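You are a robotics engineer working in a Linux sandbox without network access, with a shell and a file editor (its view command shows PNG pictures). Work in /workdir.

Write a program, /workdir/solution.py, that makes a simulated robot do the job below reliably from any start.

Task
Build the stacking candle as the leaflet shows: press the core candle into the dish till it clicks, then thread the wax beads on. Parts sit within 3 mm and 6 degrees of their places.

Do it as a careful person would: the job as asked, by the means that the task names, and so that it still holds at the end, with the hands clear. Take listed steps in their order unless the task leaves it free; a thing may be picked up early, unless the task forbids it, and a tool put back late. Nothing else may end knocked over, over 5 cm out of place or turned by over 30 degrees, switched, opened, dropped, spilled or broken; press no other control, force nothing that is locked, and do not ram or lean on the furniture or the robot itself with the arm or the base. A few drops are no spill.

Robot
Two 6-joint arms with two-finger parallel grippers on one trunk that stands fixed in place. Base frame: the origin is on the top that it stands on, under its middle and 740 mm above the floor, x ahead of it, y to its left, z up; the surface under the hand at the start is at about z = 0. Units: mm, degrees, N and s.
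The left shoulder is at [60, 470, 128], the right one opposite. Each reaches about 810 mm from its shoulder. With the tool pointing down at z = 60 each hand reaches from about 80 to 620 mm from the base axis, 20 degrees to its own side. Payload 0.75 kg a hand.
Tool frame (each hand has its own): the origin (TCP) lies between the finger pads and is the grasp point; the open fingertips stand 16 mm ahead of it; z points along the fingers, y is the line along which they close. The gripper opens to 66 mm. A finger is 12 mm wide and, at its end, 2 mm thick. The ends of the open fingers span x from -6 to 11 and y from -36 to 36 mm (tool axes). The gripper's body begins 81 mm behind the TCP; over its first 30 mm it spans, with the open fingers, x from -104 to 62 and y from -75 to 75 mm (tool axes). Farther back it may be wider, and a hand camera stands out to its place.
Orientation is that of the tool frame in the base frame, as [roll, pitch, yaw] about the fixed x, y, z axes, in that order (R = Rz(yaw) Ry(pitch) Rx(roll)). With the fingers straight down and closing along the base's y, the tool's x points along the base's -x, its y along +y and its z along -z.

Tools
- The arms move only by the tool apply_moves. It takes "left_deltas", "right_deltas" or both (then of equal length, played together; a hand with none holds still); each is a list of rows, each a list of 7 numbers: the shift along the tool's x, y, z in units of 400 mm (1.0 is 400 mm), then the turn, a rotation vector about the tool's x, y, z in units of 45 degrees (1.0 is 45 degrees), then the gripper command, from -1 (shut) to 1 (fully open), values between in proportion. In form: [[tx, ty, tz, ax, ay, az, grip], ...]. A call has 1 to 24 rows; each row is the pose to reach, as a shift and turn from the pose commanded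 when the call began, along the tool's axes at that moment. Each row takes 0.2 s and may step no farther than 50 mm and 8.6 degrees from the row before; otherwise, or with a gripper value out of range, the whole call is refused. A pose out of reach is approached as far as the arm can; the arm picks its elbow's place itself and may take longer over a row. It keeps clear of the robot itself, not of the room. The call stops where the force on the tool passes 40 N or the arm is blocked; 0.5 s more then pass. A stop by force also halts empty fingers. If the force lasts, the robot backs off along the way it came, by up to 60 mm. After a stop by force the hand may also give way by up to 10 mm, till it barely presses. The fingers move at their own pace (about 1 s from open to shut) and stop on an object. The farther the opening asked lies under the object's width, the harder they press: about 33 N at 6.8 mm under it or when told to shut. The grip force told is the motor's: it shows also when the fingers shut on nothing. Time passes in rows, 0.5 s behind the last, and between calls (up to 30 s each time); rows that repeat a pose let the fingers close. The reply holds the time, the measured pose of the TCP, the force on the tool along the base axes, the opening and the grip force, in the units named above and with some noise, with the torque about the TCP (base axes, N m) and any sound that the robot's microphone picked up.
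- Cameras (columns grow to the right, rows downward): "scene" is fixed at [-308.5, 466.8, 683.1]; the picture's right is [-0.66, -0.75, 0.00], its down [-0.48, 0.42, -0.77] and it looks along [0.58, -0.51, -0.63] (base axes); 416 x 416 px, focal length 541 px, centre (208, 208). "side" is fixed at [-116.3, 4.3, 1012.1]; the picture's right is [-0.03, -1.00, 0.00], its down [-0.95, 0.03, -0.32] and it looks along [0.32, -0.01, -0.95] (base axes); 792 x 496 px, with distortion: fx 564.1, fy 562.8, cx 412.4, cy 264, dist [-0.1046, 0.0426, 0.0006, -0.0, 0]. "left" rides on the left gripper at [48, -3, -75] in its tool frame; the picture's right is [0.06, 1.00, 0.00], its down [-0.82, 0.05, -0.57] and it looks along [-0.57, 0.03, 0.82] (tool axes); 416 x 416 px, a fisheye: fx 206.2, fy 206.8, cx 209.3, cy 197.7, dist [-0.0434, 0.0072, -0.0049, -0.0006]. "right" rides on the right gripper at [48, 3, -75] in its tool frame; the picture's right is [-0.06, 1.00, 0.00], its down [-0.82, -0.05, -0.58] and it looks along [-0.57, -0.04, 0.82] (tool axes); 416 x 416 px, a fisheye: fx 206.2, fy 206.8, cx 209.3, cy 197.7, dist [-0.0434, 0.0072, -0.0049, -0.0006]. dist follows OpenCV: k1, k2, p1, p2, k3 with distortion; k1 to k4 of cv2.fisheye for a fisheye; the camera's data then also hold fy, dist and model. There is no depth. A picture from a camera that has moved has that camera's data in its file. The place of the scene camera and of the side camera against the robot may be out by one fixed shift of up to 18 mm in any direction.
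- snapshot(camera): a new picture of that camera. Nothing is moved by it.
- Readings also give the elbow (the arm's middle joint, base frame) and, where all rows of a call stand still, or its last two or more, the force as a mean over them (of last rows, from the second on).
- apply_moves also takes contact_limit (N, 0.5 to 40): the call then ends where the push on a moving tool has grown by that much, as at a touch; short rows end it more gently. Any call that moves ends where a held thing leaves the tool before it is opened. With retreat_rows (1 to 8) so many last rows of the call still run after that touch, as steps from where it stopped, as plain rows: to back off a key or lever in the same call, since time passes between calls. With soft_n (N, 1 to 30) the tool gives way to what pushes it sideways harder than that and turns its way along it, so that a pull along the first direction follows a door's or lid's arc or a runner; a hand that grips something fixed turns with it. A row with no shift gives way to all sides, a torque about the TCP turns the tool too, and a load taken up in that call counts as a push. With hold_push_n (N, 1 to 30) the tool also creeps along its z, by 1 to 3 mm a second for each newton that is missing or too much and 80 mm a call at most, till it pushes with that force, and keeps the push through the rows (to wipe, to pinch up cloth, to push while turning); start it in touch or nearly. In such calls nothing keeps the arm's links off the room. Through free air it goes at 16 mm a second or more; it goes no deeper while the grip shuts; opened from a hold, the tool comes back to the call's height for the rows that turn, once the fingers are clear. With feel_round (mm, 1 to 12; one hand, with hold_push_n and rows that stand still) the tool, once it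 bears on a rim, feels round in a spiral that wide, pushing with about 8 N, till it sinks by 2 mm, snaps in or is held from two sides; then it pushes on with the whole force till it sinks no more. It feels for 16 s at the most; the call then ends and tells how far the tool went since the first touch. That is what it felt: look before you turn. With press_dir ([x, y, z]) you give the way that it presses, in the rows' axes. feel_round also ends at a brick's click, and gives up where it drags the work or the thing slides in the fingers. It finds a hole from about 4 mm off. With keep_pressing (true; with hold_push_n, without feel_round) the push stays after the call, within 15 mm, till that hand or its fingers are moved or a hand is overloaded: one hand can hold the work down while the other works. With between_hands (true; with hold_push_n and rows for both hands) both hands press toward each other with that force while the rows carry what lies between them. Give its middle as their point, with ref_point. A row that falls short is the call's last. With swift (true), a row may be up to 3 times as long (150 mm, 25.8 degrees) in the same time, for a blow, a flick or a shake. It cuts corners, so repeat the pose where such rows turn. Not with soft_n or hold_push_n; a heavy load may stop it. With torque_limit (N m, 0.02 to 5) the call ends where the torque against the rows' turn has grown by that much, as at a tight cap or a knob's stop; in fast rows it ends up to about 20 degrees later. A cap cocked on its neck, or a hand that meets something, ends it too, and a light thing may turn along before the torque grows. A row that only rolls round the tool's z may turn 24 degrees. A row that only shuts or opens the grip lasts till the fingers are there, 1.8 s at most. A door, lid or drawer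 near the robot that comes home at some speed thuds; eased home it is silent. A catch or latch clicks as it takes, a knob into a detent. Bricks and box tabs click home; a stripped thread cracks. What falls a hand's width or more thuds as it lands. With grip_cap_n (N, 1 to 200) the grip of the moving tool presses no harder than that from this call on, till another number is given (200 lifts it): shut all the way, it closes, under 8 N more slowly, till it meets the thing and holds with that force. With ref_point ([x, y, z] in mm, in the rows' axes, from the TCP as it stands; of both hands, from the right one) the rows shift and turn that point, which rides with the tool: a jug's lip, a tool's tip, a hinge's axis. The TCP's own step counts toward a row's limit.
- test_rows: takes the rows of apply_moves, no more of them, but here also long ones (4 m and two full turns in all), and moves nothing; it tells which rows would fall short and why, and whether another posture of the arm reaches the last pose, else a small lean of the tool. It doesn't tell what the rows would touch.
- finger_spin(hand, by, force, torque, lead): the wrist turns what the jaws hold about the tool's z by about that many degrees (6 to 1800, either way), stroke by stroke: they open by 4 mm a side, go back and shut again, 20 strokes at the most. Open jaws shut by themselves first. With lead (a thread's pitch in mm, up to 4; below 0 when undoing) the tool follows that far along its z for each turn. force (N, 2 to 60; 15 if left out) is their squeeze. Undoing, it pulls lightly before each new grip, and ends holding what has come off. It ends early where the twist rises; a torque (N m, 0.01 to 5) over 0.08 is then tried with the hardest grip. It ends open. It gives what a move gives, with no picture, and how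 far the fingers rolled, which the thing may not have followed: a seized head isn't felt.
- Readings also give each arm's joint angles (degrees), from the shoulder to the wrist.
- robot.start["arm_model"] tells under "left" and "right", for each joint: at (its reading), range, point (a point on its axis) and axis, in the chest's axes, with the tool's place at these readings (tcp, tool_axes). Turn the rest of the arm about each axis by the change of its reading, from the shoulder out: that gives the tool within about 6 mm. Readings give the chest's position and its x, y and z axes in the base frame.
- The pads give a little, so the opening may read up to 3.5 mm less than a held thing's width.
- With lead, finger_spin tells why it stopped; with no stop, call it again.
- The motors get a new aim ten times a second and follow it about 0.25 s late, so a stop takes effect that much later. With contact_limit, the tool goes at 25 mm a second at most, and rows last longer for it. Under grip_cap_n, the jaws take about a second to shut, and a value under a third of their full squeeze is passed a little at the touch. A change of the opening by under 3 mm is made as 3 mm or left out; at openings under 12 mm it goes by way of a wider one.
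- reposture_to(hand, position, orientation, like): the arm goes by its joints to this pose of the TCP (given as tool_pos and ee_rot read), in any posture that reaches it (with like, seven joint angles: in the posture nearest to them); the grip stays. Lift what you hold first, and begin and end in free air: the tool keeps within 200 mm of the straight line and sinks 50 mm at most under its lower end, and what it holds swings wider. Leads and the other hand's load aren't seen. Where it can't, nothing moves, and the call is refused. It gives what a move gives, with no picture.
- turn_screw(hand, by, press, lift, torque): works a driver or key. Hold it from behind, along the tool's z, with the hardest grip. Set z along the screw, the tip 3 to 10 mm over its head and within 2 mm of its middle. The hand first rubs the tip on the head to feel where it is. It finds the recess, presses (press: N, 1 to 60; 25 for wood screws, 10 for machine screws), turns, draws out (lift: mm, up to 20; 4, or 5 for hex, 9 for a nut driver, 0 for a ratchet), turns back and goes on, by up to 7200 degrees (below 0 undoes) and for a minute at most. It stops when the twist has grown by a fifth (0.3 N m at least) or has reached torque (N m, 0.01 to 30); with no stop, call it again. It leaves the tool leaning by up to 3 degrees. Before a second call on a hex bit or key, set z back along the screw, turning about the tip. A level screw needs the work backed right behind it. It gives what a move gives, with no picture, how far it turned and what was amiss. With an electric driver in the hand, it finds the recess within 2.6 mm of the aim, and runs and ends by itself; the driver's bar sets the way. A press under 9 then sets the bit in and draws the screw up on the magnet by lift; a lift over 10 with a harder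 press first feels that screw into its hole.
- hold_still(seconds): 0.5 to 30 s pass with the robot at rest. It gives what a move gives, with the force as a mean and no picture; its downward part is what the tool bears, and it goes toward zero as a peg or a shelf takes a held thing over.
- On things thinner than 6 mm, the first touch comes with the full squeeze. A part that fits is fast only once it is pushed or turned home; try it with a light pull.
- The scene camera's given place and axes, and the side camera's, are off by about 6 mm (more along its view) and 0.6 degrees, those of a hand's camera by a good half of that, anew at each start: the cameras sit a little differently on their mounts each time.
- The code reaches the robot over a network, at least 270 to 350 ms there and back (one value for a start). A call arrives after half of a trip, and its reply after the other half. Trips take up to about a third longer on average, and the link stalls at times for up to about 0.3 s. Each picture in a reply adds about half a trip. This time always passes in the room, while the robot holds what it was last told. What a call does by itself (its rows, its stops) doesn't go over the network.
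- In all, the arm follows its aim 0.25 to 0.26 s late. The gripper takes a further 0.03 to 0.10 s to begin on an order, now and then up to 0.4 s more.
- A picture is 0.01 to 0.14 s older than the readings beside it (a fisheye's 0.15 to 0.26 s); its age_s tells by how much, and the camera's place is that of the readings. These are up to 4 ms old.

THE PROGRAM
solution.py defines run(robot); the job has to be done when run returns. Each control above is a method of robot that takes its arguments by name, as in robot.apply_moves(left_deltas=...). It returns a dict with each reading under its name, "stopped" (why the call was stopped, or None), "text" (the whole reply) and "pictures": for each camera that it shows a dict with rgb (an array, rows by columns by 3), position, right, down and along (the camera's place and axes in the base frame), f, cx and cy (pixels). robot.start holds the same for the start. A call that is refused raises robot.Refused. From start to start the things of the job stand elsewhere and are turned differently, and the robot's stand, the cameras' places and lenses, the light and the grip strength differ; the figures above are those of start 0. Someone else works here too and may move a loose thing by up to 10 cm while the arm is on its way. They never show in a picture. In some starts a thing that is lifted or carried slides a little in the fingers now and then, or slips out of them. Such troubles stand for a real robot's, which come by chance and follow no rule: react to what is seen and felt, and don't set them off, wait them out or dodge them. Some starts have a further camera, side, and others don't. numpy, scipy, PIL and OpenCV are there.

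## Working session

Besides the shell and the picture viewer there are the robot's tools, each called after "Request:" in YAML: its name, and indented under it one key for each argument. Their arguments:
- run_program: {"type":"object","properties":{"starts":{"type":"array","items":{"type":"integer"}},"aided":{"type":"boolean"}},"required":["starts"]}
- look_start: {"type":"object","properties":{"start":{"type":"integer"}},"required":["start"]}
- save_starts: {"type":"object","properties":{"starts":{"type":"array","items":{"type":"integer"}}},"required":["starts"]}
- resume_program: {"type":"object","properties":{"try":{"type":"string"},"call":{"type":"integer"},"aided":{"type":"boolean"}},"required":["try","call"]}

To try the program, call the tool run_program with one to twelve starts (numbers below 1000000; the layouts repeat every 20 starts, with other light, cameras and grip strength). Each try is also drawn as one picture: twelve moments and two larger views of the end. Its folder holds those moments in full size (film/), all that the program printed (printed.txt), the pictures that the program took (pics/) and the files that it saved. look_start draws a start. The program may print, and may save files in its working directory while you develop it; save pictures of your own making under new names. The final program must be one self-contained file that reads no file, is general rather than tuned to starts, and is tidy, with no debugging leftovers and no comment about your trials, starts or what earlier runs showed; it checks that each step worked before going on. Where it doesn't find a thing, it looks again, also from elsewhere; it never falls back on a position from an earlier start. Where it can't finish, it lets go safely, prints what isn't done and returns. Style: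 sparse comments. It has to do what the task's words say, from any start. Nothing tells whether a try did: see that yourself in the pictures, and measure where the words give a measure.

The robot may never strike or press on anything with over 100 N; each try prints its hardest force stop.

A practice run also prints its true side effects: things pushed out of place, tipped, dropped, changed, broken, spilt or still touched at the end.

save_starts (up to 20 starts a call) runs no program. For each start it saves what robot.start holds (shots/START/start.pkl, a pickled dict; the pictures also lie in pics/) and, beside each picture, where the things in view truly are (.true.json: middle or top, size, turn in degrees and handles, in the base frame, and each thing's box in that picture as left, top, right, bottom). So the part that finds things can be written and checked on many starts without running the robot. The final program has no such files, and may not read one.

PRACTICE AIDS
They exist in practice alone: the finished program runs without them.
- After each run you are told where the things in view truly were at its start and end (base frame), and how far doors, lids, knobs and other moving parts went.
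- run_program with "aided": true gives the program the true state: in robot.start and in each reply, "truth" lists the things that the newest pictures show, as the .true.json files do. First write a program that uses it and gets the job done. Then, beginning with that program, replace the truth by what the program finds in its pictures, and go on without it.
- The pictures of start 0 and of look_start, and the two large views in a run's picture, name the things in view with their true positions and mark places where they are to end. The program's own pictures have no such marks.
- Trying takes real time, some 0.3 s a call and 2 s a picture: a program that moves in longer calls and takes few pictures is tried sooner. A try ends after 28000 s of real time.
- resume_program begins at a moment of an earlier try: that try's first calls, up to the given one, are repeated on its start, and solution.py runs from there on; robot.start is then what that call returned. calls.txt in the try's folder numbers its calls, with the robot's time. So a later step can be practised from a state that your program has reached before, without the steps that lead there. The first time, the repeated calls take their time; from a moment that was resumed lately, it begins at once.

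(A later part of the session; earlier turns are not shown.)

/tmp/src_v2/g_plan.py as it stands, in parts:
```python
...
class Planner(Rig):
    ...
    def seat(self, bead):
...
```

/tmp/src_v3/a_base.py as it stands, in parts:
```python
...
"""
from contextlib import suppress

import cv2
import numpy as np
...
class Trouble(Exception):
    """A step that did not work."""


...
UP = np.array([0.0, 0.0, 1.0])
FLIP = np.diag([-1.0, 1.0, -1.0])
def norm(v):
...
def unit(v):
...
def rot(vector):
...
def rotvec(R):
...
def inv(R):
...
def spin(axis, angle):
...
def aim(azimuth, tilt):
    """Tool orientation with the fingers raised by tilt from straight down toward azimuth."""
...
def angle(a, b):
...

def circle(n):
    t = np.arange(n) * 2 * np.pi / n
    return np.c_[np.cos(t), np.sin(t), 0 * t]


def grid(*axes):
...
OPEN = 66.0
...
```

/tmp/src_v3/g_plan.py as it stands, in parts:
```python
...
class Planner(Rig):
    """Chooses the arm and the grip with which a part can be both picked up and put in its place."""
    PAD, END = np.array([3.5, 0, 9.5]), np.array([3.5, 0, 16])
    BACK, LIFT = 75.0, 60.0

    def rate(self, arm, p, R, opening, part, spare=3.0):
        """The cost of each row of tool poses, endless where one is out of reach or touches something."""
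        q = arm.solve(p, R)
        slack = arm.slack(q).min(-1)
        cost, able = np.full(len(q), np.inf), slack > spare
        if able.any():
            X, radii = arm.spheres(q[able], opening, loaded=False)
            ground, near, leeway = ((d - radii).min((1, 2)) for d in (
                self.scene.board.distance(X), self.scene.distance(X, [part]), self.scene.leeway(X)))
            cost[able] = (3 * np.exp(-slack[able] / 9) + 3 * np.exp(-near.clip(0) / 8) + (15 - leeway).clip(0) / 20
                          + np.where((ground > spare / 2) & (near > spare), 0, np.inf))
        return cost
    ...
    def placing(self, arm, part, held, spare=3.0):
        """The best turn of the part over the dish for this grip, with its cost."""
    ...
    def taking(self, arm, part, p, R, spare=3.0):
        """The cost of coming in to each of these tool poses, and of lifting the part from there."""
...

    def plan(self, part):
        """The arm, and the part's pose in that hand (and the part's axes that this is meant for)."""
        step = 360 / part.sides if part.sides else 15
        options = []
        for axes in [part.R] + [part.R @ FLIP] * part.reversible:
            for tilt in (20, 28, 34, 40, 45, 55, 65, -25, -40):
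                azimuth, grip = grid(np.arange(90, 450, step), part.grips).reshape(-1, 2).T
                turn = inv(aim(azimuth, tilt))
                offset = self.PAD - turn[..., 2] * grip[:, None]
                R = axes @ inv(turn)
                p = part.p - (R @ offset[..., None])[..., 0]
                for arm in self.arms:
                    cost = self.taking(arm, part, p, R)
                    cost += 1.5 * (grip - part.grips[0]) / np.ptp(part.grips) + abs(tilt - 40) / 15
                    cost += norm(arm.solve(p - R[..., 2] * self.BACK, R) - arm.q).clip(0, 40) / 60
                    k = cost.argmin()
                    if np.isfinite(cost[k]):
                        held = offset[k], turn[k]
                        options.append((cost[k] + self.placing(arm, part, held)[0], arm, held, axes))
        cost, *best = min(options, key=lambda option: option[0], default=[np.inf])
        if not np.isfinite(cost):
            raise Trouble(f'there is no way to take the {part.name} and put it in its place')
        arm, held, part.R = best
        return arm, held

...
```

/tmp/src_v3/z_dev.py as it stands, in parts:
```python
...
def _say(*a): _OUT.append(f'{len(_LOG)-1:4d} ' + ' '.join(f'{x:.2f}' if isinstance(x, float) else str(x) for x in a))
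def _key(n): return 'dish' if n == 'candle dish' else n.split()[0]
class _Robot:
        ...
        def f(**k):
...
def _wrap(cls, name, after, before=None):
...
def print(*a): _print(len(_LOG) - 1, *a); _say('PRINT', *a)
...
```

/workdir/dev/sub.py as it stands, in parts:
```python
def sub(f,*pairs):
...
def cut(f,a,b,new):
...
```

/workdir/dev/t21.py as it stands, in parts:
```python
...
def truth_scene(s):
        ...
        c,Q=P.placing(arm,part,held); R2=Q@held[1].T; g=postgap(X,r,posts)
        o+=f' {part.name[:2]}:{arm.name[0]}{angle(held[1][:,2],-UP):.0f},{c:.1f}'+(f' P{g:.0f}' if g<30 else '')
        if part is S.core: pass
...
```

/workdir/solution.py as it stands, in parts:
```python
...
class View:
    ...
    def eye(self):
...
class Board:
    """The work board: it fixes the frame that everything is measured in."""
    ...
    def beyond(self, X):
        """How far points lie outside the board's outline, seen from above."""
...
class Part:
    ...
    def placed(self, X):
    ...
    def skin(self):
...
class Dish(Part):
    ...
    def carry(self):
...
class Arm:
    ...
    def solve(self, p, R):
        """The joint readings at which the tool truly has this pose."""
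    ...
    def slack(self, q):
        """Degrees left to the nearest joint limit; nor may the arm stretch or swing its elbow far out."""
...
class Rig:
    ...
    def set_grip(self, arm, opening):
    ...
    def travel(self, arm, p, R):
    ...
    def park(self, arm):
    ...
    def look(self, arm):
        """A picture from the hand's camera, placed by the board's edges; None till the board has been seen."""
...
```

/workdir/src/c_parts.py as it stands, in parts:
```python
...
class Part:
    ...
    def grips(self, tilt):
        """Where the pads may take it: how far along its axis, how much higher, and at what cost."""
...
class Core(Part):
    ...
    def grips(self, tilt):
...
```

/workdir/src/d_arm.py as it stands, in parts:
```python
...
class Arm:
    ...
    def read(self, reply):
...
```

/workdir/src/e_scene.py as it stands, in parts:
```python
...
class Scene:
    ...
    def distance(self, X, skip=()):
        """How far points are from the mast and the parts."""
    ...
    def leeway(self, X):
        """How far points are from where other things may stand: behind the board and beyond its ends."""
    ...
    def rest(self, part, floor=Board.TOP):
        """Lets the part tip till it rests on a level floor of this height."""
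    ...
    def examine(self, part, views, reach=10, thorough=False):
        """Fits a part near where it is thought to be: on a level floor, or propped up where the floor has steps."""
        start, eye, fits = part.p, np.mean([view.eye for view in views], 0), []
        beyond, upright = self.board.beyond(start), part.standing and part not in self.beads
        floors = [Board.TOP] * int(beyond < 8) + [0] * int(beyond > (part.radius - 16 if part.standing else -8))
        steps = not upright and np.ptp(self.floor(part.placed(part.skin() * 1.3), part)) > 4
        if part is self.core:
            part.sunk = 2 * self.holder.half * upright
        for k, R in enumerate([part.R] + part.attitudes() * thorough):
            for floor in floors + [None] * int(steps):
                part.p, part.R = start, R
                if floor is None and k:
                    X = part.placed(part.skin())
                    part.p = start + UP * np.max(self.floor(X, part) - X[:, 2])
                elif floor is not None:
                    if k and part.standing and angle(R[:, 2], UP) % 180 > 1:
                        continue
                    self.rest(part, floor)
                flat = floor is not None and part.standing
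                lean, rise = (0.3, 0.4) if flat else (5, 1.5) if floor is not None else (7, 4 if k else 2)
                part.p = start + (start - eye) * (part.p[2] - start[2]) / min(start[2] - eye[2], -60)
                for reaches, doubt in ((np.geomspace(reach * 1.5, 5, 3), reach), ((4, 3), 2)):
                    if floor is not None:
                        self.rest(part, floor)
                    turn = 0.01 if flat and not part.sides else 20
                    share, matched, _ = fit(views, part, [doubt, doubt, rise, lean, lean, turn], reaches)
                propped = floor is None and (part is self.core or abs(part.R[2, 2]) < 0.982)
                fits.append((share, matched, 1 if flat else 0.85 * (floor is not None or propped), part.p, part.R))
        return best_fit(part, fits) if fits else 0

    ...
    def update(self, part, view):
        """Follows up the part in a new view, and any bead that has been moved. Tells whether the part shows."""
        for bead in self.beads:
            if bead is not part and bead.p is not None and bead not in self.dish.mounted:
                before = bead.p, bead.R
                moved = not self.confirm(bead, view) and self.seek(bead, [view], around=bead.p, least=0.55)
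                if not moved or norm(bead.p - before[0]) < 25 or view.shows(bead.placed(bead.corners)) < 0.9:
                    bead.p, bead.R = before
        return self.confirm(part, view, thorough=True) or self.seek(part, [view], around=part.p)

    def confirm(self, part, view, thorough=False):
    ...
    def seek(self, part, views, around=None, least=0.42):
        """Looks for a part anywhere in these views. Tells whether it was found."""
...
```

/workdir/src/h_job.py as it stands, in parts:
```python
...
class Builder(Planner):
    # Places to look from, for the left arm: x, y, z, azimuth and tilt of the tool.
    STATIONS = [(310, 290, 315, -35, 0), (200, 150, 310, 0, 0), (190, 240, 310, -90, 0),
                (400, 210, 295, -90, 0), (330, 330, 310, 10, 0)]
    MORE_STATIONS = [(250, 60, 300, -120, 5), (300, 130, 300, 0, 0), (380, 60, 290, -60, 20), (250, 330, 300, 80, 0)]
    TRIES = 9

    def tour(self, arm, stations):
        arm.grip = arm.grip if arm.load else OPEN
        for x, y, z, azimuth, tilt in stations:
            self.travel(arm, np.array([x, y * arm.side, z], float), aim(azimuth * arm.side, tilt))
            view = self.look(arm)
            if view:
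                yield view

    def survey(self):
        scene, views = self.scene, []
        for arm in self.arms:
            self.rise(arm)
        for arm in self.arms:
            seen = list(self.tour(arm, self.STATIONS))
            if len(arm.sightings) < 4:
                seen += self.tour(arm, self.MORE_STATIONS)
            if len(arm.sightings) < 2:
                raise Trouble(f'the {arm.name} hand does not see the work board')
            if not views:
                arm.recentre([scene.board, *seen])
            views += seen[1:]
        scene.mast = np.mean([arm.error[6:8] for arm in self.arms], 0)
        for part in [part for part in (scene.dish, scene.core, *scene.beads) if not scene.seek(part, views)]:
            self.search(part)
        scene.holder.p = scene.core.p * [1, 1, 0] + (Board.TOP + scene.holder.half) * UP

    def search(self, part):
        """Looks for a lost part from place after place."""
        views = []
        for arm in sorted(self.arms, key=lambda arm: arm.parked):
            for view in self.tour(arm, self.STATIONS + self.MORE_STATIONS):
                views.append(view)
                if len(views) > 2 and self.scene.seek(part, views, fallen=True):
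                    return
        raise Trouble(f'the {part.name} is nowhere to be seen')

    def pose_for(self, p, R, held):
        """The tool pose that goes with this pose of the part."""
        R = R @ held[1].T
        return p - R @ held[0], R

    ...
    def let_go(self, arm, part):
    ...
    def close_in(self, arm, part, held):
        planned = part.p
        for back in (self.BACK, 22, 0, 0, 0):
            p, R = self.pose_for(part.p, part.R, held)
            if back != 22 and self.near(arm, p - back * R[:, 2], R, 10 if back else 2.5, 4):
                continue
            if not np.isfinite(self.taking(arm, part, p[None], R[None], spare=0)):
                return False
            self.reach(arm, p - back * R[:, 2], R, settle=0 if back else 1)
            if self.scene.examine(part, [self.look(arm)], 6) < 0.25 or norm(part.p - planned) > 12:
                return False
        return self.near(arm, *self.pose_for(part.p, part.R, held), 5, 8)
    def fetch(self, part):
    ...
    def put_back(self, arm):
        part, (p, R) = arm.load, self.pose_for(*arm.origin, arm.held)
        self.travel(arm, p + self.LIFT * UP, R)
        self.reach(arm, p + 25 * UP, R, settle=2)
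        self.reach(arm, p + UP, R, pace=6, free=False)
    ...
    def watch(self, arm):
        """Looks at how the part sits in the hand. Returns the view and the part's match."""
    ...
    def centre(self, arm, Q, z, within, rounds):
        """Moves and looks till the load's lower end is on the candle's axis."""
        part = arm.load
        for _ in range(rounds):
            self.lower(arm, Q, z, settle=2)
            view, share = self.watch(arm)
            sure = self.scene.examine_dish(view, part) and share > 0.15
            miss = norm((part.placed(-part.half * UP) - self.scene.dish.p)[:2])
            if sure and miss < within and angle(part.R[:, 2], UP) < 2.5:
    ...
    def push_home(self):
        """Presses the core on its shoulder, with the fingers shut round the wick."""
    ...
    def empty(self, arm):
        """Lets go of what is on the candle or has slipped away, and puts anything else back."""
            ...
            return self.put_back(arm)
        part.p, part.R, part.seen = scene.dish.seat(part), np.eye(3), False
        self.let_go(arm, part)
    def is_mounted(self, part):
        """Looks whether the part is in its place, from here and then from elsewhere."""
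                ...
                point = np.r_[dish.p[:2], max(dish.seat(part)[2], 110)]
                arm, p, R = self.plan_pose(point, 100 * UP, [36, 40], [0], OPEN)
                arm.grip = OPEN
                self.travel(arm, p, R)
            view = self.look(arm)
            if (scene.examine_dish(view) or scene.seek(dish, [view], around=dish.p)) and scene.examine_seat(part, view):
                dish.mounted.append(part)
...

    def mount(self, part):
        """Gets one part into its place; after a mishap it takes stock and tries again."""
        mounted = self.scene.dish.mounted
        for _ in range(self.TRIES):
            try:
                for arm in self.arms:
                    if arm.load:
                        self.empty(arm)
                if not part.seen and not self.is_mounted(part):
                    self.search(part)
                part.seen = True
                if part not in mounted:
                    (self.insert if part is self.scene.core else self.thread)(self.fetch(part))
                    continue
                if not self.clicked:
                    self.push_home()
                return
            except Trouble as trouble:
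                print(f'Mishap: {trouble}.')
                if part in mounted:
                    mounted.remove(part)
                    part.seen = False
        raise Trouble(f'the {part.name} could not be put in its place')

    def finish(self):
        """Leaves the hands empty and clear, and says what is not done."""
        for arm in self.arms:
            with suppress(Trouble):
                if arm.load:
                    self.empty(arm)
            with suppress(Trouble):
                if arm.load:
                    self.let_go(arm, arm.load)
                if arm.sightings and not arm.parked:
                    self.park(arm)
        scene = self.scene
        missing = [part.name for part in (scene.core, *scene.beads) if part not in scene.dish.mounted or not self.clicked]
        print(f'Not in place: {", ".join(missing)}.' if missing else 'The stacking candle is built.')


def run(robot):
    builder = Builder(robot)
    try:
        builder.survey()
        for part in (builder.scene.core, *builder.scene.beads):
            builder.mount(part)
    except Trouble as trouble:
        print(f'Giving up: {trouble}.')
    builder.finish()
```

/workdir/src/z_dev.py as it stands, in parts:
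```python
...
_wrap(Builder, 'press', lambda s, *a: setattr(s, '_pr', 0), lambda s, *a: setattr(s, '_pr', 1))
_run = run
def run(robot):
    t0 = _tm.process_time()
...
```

```bash
cd /workdir/dev; python - <<'EOF'
from sub import *
sub('a_base.py','''    """A step that did not work."""
''','''    """A step that did not work and may be tried again."""


class Defeat(Exception):
    """The job cannot be finished."""


MISHAPS = Trouble, ValueError, cv2.error
''')
sub('e_scene.py',
"fits.append((share, matched, 1 if flat else 0.85 * (floor is not None or propped), part.p, part.R))",
"trust = (1 if flat else 0.85 * (floor is not None or propped)) * (0.95 if k else 1)\n                fits.append((share, matched, trust, part.p, part.R))",
"self.confirm(part, view, thorough=True)","self.confirm(part, view, thorough=part is not self.core)")
sub('g_plan.py','''    BACK, LIFT = 75.0, 60.0
''','''    BACK, LIFT = 75.0, 60.0

    def __init__(self, robot):
        super().__init__(robot)
        self.tried, self.aside = [], None
''')
cut('g_plan.py',"    def plan(self, part):",None,'''    def grips(self, part, tilts):
        """Each arm's best grip at these tilts to the part's axis: cost, arm, pose in the hand, the part's axes."""
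        azimuths = np.arange(90, 450, 360 / part.sides if part.sides else 15)
        for axes in [part.R] + [part.R @ FLIP] * part.reversible:
            for tilt in tilts:
                if part.half * abs(np.cos(np.radians(tilt))) > 80:
                    continue
                spots = part.grips(tilt)
                along, up, price = np.tile(spots, (len(azimuths), 1)).T[..., None]
                turn = inv(aim(azimuths.repeat(len(spots)), tilt))
                R = axes @ inv(turn)
                offset = self.PAD - along * turn[..., 2] - up * R[:, 2] * [1, 0, 1]
                p = part.p - (R @ offset[..., None])[..., 0]
                for arm in self.arms:
                    cost = self.taking(arm, part, p, R) + price[:, 0] + 2 * alike(R, self.tried, 25)
                    cost += norm(arm.solve(p - R[..., 2] * self.BACK, R) - arm.q).clip(0, 40) / 60
                    k = cost.argmin()
                    if np.isfinite(cost[k]):
                        yield cost[k], arm, (offset[k], turn[k]), axes

    def direct(self, part):
        """The best grip with which the part can go straight to its place, if there is any."""
        options = [(cost + self.placing(arm, part, held)[0] + abs(angle(held[1][:, 2], -UP) - 40) / 15, arm, held, axes)
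                   for cost, arm, held, axes in self.grips(part, (20, 28, 34, 40, 45, 55, 65))]
        cost, *best = min(options, key=lambda option: option[0], default=[np.inf])
        return best if cost < 12 else None

    def free_places(self, part, R):
        """Poses in which the part may be set down on the board, resting like this, and the room about each."""
        board, stand_in = self.scene.board, copy(part)
        stand_in.R = R
        self.scene.rest(stand_in)
        x, y, yaw = grid(range(-90, 91, 45), range(-225, 226, 45), range(0, 360, 30)).reshape(-1, 3).T
        p, R = board.p + np.c_[x, y, 0 * x + stand_in.p[2] + 2 - Board.TOP] @ board.R.T, spin(2, yaw) @ stand_in.R
        X = p[:, None] + part.skin()[::5] @ inv(R)
        room = np.minimum(self.scene.distance(X, [part]), 10 - board.beyond(X)).min(1)
        return p[room > 20], R[room > 20], room[room > 20]

    def detour(self, part):
        """A grip, and a pose to set the part down in from which it can then go to its place."""
        ways = [np.eye(3)] * (part in self.scene.beads) + [aim(0, 90)] * (not part.reversible)
        tilts = (0, 20, 40, 65, 90, 115, 140, 160, -20, -40, -65, -90, -115, -140, -160)
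        options, before = sorted(self.grips(part, tilts), key=lambda option: option[0]), (part.p, part.R)
        for way in ways:
            p, R, room = self.free_places(part, way)
            for _, arm, held, axes in options:
                tool = R @ held[1].T
                cost = self.taking(arm, part, p - tool @ held[0], tool) + 30 / room + norm(p - part.p) / 300
                for k in np.argsort(cost)[:30:6]:
                    part.p, part.R = p[k], R[k]
                    works = np.isfinite(cost[k]) and self.direct(part)
                    part.p, part.R = before
                    if works:
                        self.aside = p[k], R[k]
                        return arm, held, axes
        part.lost = True
        raise Trouble(f'there is no way to take the {part.name}')

    def plan(self, part):
        """The arm and the part's pose in that hand; `aside` tells where it has to be set down first."""
        self.aside = None
        arm, held, part.R = self.direct(part) or self.detour(part)
        return arm, held

    def plan_pose(self, point, offset, tilts, heights, opening, part=None, unlike=()):
        """An arm and a tool pose that has the point at this offset, with room to move up and down."""
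        azimuth, tilt = grid(range(0, 360, 15), tilts).reshape(-1, 2).T
        R = aim(azimuth, tilt)
        p = point - R @ offset
        cost = np.array([self.rate(arm, p[:, None] + np.outer(heights, UP), R[:, None], opening, part) + 0.5 * arm.parked
                         for arm in self.arms])
        cost += tilt / 5 + 3 * alike(R, unlike, 70) + self.random.uniform(0, 0.5, cost.shape)
        if not np.isfinite(cost.min()):
            raise Trouble('a place is out of both hands\\' reach')
        a, k = np.unravel_index(cost.argmin(), cost.shape)
        return self.arms[a], p[k], R[k]
''')
sub('a_base.py','from contextlib import suppress\n','from contextlib import suppress\nfrom copy import copy\n',
'''def circle(n):''','''def alike(R, others, width):
    """How many of the other orientations are like each of these."""
    return sum(np.exp(-(norm(rotvec(R @ other.T)) / width) ** 2) for other in others)


def circle(n):''')
cut('h_job.py',"    def tour(self","    def survey(",'''    def visit(self, arm, p, R):
        arm.grip = arm.grip if arm.load else OPEN
        self.travel(arm, p, R)
        return self.look(arm)

    def tour(self, arm, stations):
        for x, y, z, azimuth, tilt in stations:
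            view = self.visit(arm, np.array([x, y * arm.side, z], float), aim(azimuth * arm.side, tilt))
            if view:
                yield view

    def look_at(self, point, views=()):
        """A view of this point from close by, and from another side than these views."""
        return self.visit(*self.plan_pose(point, [-55, 0, 115], [0, 15, 30], [0], OPEN, unlike=[v.R for v in views]))

''')
cut('h_job.py',"    def search(self","    def pose_for(",'''    def roam(self):
        """Views from the stations and then from all over the table."""
        for stations in (self.STATIONS, self.MORE_STATIONS):
            for arm in sorted(self.arms, key=lambda arm: arm.parked):
                yield from self.tour(arm, stations)
        for y, x in grid(range(-400, 401, 160), (80, 250, 420)).reshape(-1, 2):
            with suppress(Trouble):
                yield self.look_at(np.array([x, y, 175]))

    def search(self, part):
        """Looks for a lost part from place after place. One that lies askew is then looked at from all sides."""
        part.fallen, views = part is not self.scene.dish, []
        for view in self.roam():
            views.append(view)
            if len(views) > 2 and self.scene.seek(part, views, least=0.6 if len(views) < 10 else 0.42):
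                break
        else:
            raise Defeat(f'the {part.name} is nowhere to be seen')
        if part.fallen and part.R[2, 2] < 0.999:
            views = []
            for _ in range(3):
                views.append(self.look_at(part.p, views))
            self.scene.seek(part, views, around=part.p)
        part.lost = False

''')
sub('h_job.py',"raise Trouble(f'the {arm.name} hand does not see","raise Defeat(f'the {arm.name} hand does not see",
"""        planned = part.p
        for back in (self.BACK""","""        planned = part.p
        self.tried.append(part.R @ held[1].T)
        for back in (self.BACK""",
"part.p, part.R, part.seen = scene.dish.seat(part), np.eye(3), False","part.p, part.R, part.lost = scene.dish.seat(part), np.eye(3), True",
"""                arm, p, R = self.plan_pose(point, 100 * UP, [36, 40], [0], OPEN)
                arm.grip = OPEN
                self.travel(arm, p, R)
            view = self.look(arm)
""","""                view = self.visit(*self.plan_pose(point, 100 * UP, [36, 40], [0], OPEN))
            else:
                view = self.look(arm)
""",
"""        part, (p, R) = arm.load, self.pose_for(*arm.origin, arm.held)
        self.travel(arm, p + self.LIFT * UP, R)
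""","""        part = arm.load
        for _ in range(2):
            self.watch(arm)
            p, R = self.pose_for(*arm.origin, arm.held)
            self.travel(arm, p + self.LIFT * UP, R)
""")
cut('h_job.py',"    def mount(self, part):","    def finish(",'''    def mount(self, part):
        """Gets one part into its place; after a mishap it takes stock and tries again."""
        mounted, self.tried = self.scene.dish.mounted, []
        for _ in range(self.TRIES):
            try:
                for arm in self.arms:
                    if arm.load:
                        self.empty(arm)
                if part.lost and not self.is_mounted(part):
                    self.search(part)
                if part in mounted:
                    return self.clicked or self.push_home()
                arm = self.fetch(part)
                if self.aside:
                    arm.origin, part.fallen = self.aside, True
                else:
                    (self.insert if part is self.scene.core else self.thread)(arm)
            except MISHAPS as mishap:
                print(f'Mishap: {mishap}.')
                if part in mounted:
                    mounted.remove(part)
        raise Defeat(f'the {part.name} could not be put in its place')

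''')
cut('h_job.py',"    def finish(",None,'''    def finish(self):
        """Leaves the hands empty and clear, and says what is not done."""
        for arm in self.arms:
            with suppress(*MISHAPS):
                if arm.load:
                    self.empty(arm)
            with suppress(*MISHAPS):
                if arm.load:
                    self.let_go(arm, arm.load)
                if arm.sightings and not arm.parked:
                    self.park(arm)
        scene = self.scene
        missing = [part.name for part in (scene.core, *scene.beads) if part not in scene.dish.mounted or not self.clicked]
        print(f'Not in place: {", ".join(missing)}.' if missing else 'The stacking candle is built.')


def run(robot):
    builder = Builder(robot)
    try:
        builder.survey()
        for part in (builder.scene.core, *builder.scene.beads):
            builder.mount(part)
    except (Defeat, *MISHAPS) as reason:
        print(f'Giving up: {reason}.')
    builder.finish()
''')
sub('h_job.py',"TRIES = 9","TRIES = 12")
sub('z_dev.py',"""_run = run
""","""_wrap(Planner, 'detour', lambda s, r, part: _say('DETOUR', part.name[:6], s.aside[0], s.aside[1][:, 2]))
_FAULTS = {}
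_ONLY = None
#FAULTS
_bring, _mount = Builder.bring_over, Builder.mount
def _bring_over(s, arm):
    part = arm.load; f = _FAULTS.get(_key(part.name))
    if f:
        r, z = f.pop(0); d = s.scene.dish.p
        if r == 'shift':
            d = d + 80 * circle(8)[int(z)]; s.scene.dish.p = d; s.scene.dish.carry(); return _bring(s, arm)
        s.watch(arm); c, Q = s.placing(arm, part, arm.held, spare=0)
        at = d + unit((part.p - d) * [1, 1, 0]) * r; at[2] = z
        p, R = s.pose_for(at, Q, arm.held)
        if arm.slack(arm.solve(p, R)) > 0:
            s.travel(arm, p, R); _say('DROP', part.name[:6], at); l, arm.load = arm.load, None
            s.set_grip(arm, part.width + 14); arm.load = l; s.set_grip(arm, 0)
    return _bring(s, arm)
Builder.bring_over = _bring_over
Builder.mount = lambda s, part: _mount(s, part) if _ONLY is None or _key(part.name) in _ONLY else None
_run = run
""")
EOF
cat > /workdir/mk.sh <<'EOF'
#!/bin/sh
# mk.sh [final | "python line for the dev footer"]
cd /workdir; if [ "$1" = final ]; then cat src/[a-y]_*.py > solution.py; else cat src/[a-z]_*.py | sed "s|^#FAULTS|$1|" > solution.py; fi; python -m py_compile solution.py && wc -l solution.py
EOF
python t21.py | cut -c1-150
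cat > t29.py <<'EOF'
"""planner on awkward poses"""
from t21 import *
rng=np.random.default_rng(int(sys.argv[1])); stats={}
for s in range(0,20,2):
    P,posts=truth_scene(s); S=P.scene
    for k,part in enumerate([S.core]+S.beads):
        old=part.p,part.R
        if k in (0,3,5,7):
          for rep in range(2):
            part.fallen=True
            while True:
                part.p=S.dish.p+np.r_[rng.normal(0,[90,160]),0]; part.R=Rotation.random(random_state=rng).as_matrix() if k else aim(rng.uniform(0,360),90)
                S.rest(part,11*(S.board.beyond(part.p)<0)); X=part.placed(part.skin())
                if S.distance(X,[part]).min()>0 and S.leeway(X).min()>0 and S.board.distance(X).min()>-0.5: break
            t0=time.time(); tl=angle(part.R[:,2],UP)
            try: arm,held=P.plan(part); r='detour' if P.aside else 'direct'
            except Trouble: r='NONE'; print(s,part.name,part.p,part.R[:,2],'dist %.0f'%S.distance(X,[part]).min())
            stats.setdefault((part.name[:5],int(round(tl/30)*30)),[]).append(r[:3]+('%d,%d'%(angle(held[1][:,2],-UP),time.time()-t0) if r!='NONE' else ''))
        part.p,part.R=old
        S.dish.mounted.append(part); S.dish.carry()
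for k in sorted(stats): print(k,' '.join(stats[k]))
EOF
python t29.py 0
```

```text
Traceback (most recent call last):
  File "/workdir/dev/t21.py", line 22, in <module>
    P,posts=truth_scene(s); S=P.scene; o=f'{s:2d}'; t0=time.time()
            ~~~~~~~~~~~^^^
  File "/workdir/dev/t21.py", line 14, in truth_scene
    t=T[key(part.name)]; part.p=np.array(t['centre'],float); part.R=spin(2,t['yaw']+(30 if part.sides==6 else 0)); S.rest(part,'board' if t['tilt']%180<4 and S.board.beyond(part.p)<3 else 'table' if t['tilt']%180<4 else 'edge')
                                                                                                                   ~~~~~~^^^^^^^^^^^^^^^^^^^^^^^^^^^^^^^^^^^^^^^^^^^^^^^^^^^^^^^^^^^^^^^^^^^^^^^^^^^^^^^^^^^^^^^^^^^^^^^^^^^^^^^^^^
  File "/workdir/src/e_scene.py", line 63, in rest
    part.p = np.r_[part.p[:2], floor - (part.corners @ part.R[2]).min()]
                               ~~~~~~^~~~~~~~~~~~~~~~~~~~~~~~~~~~~~~~~~
numpy._core._exceptions._UFuncNoLoopError: ufunc 'subtract' did not contain a loop with signature matching types (dtype('<U5'), dtype('float64')) -> None
Traceback (most recent call last):
  File "/workdir/dev/t29.py", line 5, in <module>
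    P,posts=truth_scene(s); S=P.scene
            ~~~~~~~~~~~^^^
  File "/workdir/dev/t21.py", line 14, in truth_scene
    t=T[key(part.name)]; part.p=np.array(t['centre'],float); part.R=spin(2,t['yaw']+(30 if part.sides==6 else 0)); S.rest(part,'board' if t['tilt']%180<4 and S.board.beyond(part.p)<3 else 'table' if t['tilt']%180<4 else 'edge')
                                                                                                                   ~~~~~~^^^^^^^^^^^^^^^^^^^^^^^^^^^^^^^^^^^^^^^^^^^^^^^^^^^^^^^^^^^^^^^^^^^^^^^^^^^^^^^^^^^^^^^^^^^^^^^^^^^^^^^^^^
  File "/workdir/src/e_scene.py", line 63, in rest
    part.p = np.r_[part.p[:2], floor - (part.corners @ part.R[2]).min()]
                               ~~~~~~^~~~~~~~~~~~~~~~~~~~~~~~~~~~~~~~~~
numpy._core._exceptions._UFuncNoLoopError: ufunc 'subtract' did not contain a loop with signature matching types (dtype('<U5'), dtype('float64')) -> None
```

```bash
cd /workdir/dev; python - <<'EOF'
s=open('t21.py').read()
a=s.index("; S.rest(part,'board'"); b=s.index("\n",a)
s=s[:a]+"""
        if t['tilt']%180<4: S.rest(part,11*(S.board.beyond(part.p)<3))
        else: part.R=rot(np.cross(UP,unit(S.board.beyond(part.p+np.eye(3))-S.board.beyond(part.p-np.eye(3))))*min(t['tilt'],180-t['tilt']))@part.R"""+s[b:]
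s=s.replace("o+=f' {part.name[:2]}:{arm.name[0]}","o+=' ASIDE'*bool(P.aside)+f' {part.name[:2]}:{arm.name[0]}")
open('t21.py','w').write(s)
EOF
python t21.py | cut -c1-150 > /tmp/a.txt & python t29.py 0; wait; cat /tmp/a.txt
```

```text
4 blue cone bead [ 267.28 -214.64   25.  ] [ 0.  0. -1.] dist 143
8 purple square bead [208.79  60.74  29.09] [-0.91 -0.42  0.  ] dist 4
10 blue cone bead [197.45 -96.68  26.15] [ 0.51  0.76 -0.39] dist 78
12 purple square bead [181.26  80.4   29.03] [ 0.38 -0.92  0.  ] dist 56
18 blue cone bead [ 253.58 -193.81   25.  ] [-0.  0. -1.] dist 65
('blue ', 0) dir40,0 dir40,0 dir40,0 dir40,0
('blue ', 120) dir65,0 dir65,0 dir65,0 dir65,0 dir55,0 dir65,0 dir65,0 dir65,0 NON dir65,0 dir65,0
('blue ', 180) NON det139,0 det159,0 det139,0 NON
('core ', 90) dir55,0 det114,0 dir45,0 dir65,0 dir45,0 dir55,0 dir55,0 dir45,0 dir65,0 dir55,0 dir65,0 dir55,0 dir55,0 dir55,0 dir65,0 dir45,0 det114,0 dir65,0 dir55,0 dir45,0
('green', 0) dir40,0 dir40,0 dir40,0 dir40,0 dir40,0 dir40,0 dir40,0 dir34,0
('green', 60) dir45,0
('green', 90) dir45,0 dir45,0 dir55,0 dir55,0 dir40,0
('green', 120) dir40,0 dir40,0
('green', 180) dir40,0 dir40,0 dir45,0 dir40,0
('purpl', 0) dir28,0 dir28,0 dir40,0 dir40,0 dir40,0 dir34,0
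('purpl', 30) dir40,0 dir40,0
('purpl', 60) dir65,0
('purpl', 90) dir45,0 dir55,0 dir40,0 NON NON dir65,0 dir65,0
('purpl', 180) dir40,0 dir34,0 dir40,0 dir40,0
 0 co:l40,0.1 pi:r45,0.3 ye:r40,0.4 gr:r40,0.4 wh:l40,0.9 pu:l45,1.1 or:l40,1.1 bl:r40,1.0 1.2
 1 co:l40,0.1 pi:r40,0.3 ye:l45,0.4 gr:r40,0.3 wh:l34,1.1 pu:r34,1.2 or:r45,1.3 bl:l40,1.0 1.4
 2 co:l40,0.2 pi:r65,0.2 ye:l40,0.6 gr:r40,0.3 wh:l40,1.2 pu:r40,1.2 or:l40,1.3 bl:r40,0.9 1.2
 3 co:l40,0.1 pi:r45,0.3 ye:r40,0.3 gr:l40,0.3 wh:l40,0.9 pu:r40,1.2 or:l40,1.1 bl:l40,0.9 1.3
 4 co:l40,0.1 pi:r40,0.3 ye:r40,0.3 gr:r40,0.3 wh:l40,0.8 pu:r40,1.2 or:l40,1.1 bl:r40,0.9 1.4
 5 co:l40,0.1 pi:r40,0.3 ye:l45,0.4 gr:r40,0.3 wh:l40,1.0 pu:r45,1.2 P14 or:l40,1.2 bl:r40,0.9 P8 1.4
 6 co:l40,0.1 pi:r40,0.4 ye:l40,0.3 gr:r40,0.4 wh:l40,0.8 pu:r55,1.2 P15 or:l40,1.1 bl:r40,1.0 1.4
 7 co:l40,0.1 pi:r55,0.2 ye:l40,0.3 gr:r40,0.3 wh:l40,0.8 pu:r40,1.3 or:l40,1.1 bl:l28,1.0 1.6
 8 co:l40,0.1 pi:r45,0.3 ye:l40,0.3 gr:r40,0.4 wh:l40,0.8 pu:r40,1.3 P23 or:l40,1.1 bl:r40,1.0 1.3
 9 co:l40,0.1 pi:r40,0.3 ye:l40,0.4 gr:r40,0.3 wh:l40,0.9 pu:r40,1.2 or:l28,1.3 bl:r40,1.0 P8 1.6
10 co:l40,0.1 pi:r40,0.4 ye:l40,0.3 gr:r40,0.4 wh:r40,1.0 pu:r34,1.5 ASIDE or:l40,1.1 bl:r40,1.0 1.9
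11 co:l40,0.1 pi:r40,0.4 ye:l40,0.3 gr:l40,0.3 wh:l40,0.8 pu:r40,1.2 or:l40,1.1 bl:r40,1.0 1.5
12 co:l40,0.1 pi:r40,0.3 ye:l40,0.3 gr:r40,0.3 wh:l40,0.9 pu:r40,1.2 or:l40,1.1 bl:r55,0.9 1.6
13 co:l40,0.1 pi:r40,0.3 ye:l40,0.4 gr:r40,0.3 wh:l40,1.0 pu:r34,1.2 or:l40,1.2 bl:r40,0.9 1.7
14 co:l40,0.1 pi:r34,0.6 ye:l40,0.3 gr:r40,0.3 wh:l40,1.0 pu:r40,1.2 P12 or:l40,1.1 bl:l40,0.9 1.7
15 co:l40,0.1 pi:r40,0.3 ye:l34,0.5 gr:r40,0.3 wh:l40,0.8 pu:r40,1.0 or:l40,1.1 bl:r34,1.0 1.8
16 co:l40,0.2 pi:r40,0.3 ye:r40,0.3 gr:l40,0.4 wh:l40,1.1 pu:r40,1.2 or:l40,1.2 bl:r40,0.9 1.7
17 co:l40,0.2 pi:r40,0.3 ye:l40,0.5 gr:r40,0.3 wh:l40,1.1 pu:l40,1.4 or:l40,1.2 bl:r40,0.9 1.4
18 co:l40,0.2 pi:r40,0.2 ye:r40,0.3 gr:r40,0.3 wh:l40,1.0 pu:r40,1.2 P15 or:l40,1.2 bl:r40,0.9 1.5
19 co:l40,0.2 pi:r40,0.3 ye:l45,0.4 gr:r40,0.3 wh:l55,1.0 pu:l40,1.6 or:r65,1.2 bl:r40,1.0 1.3
```

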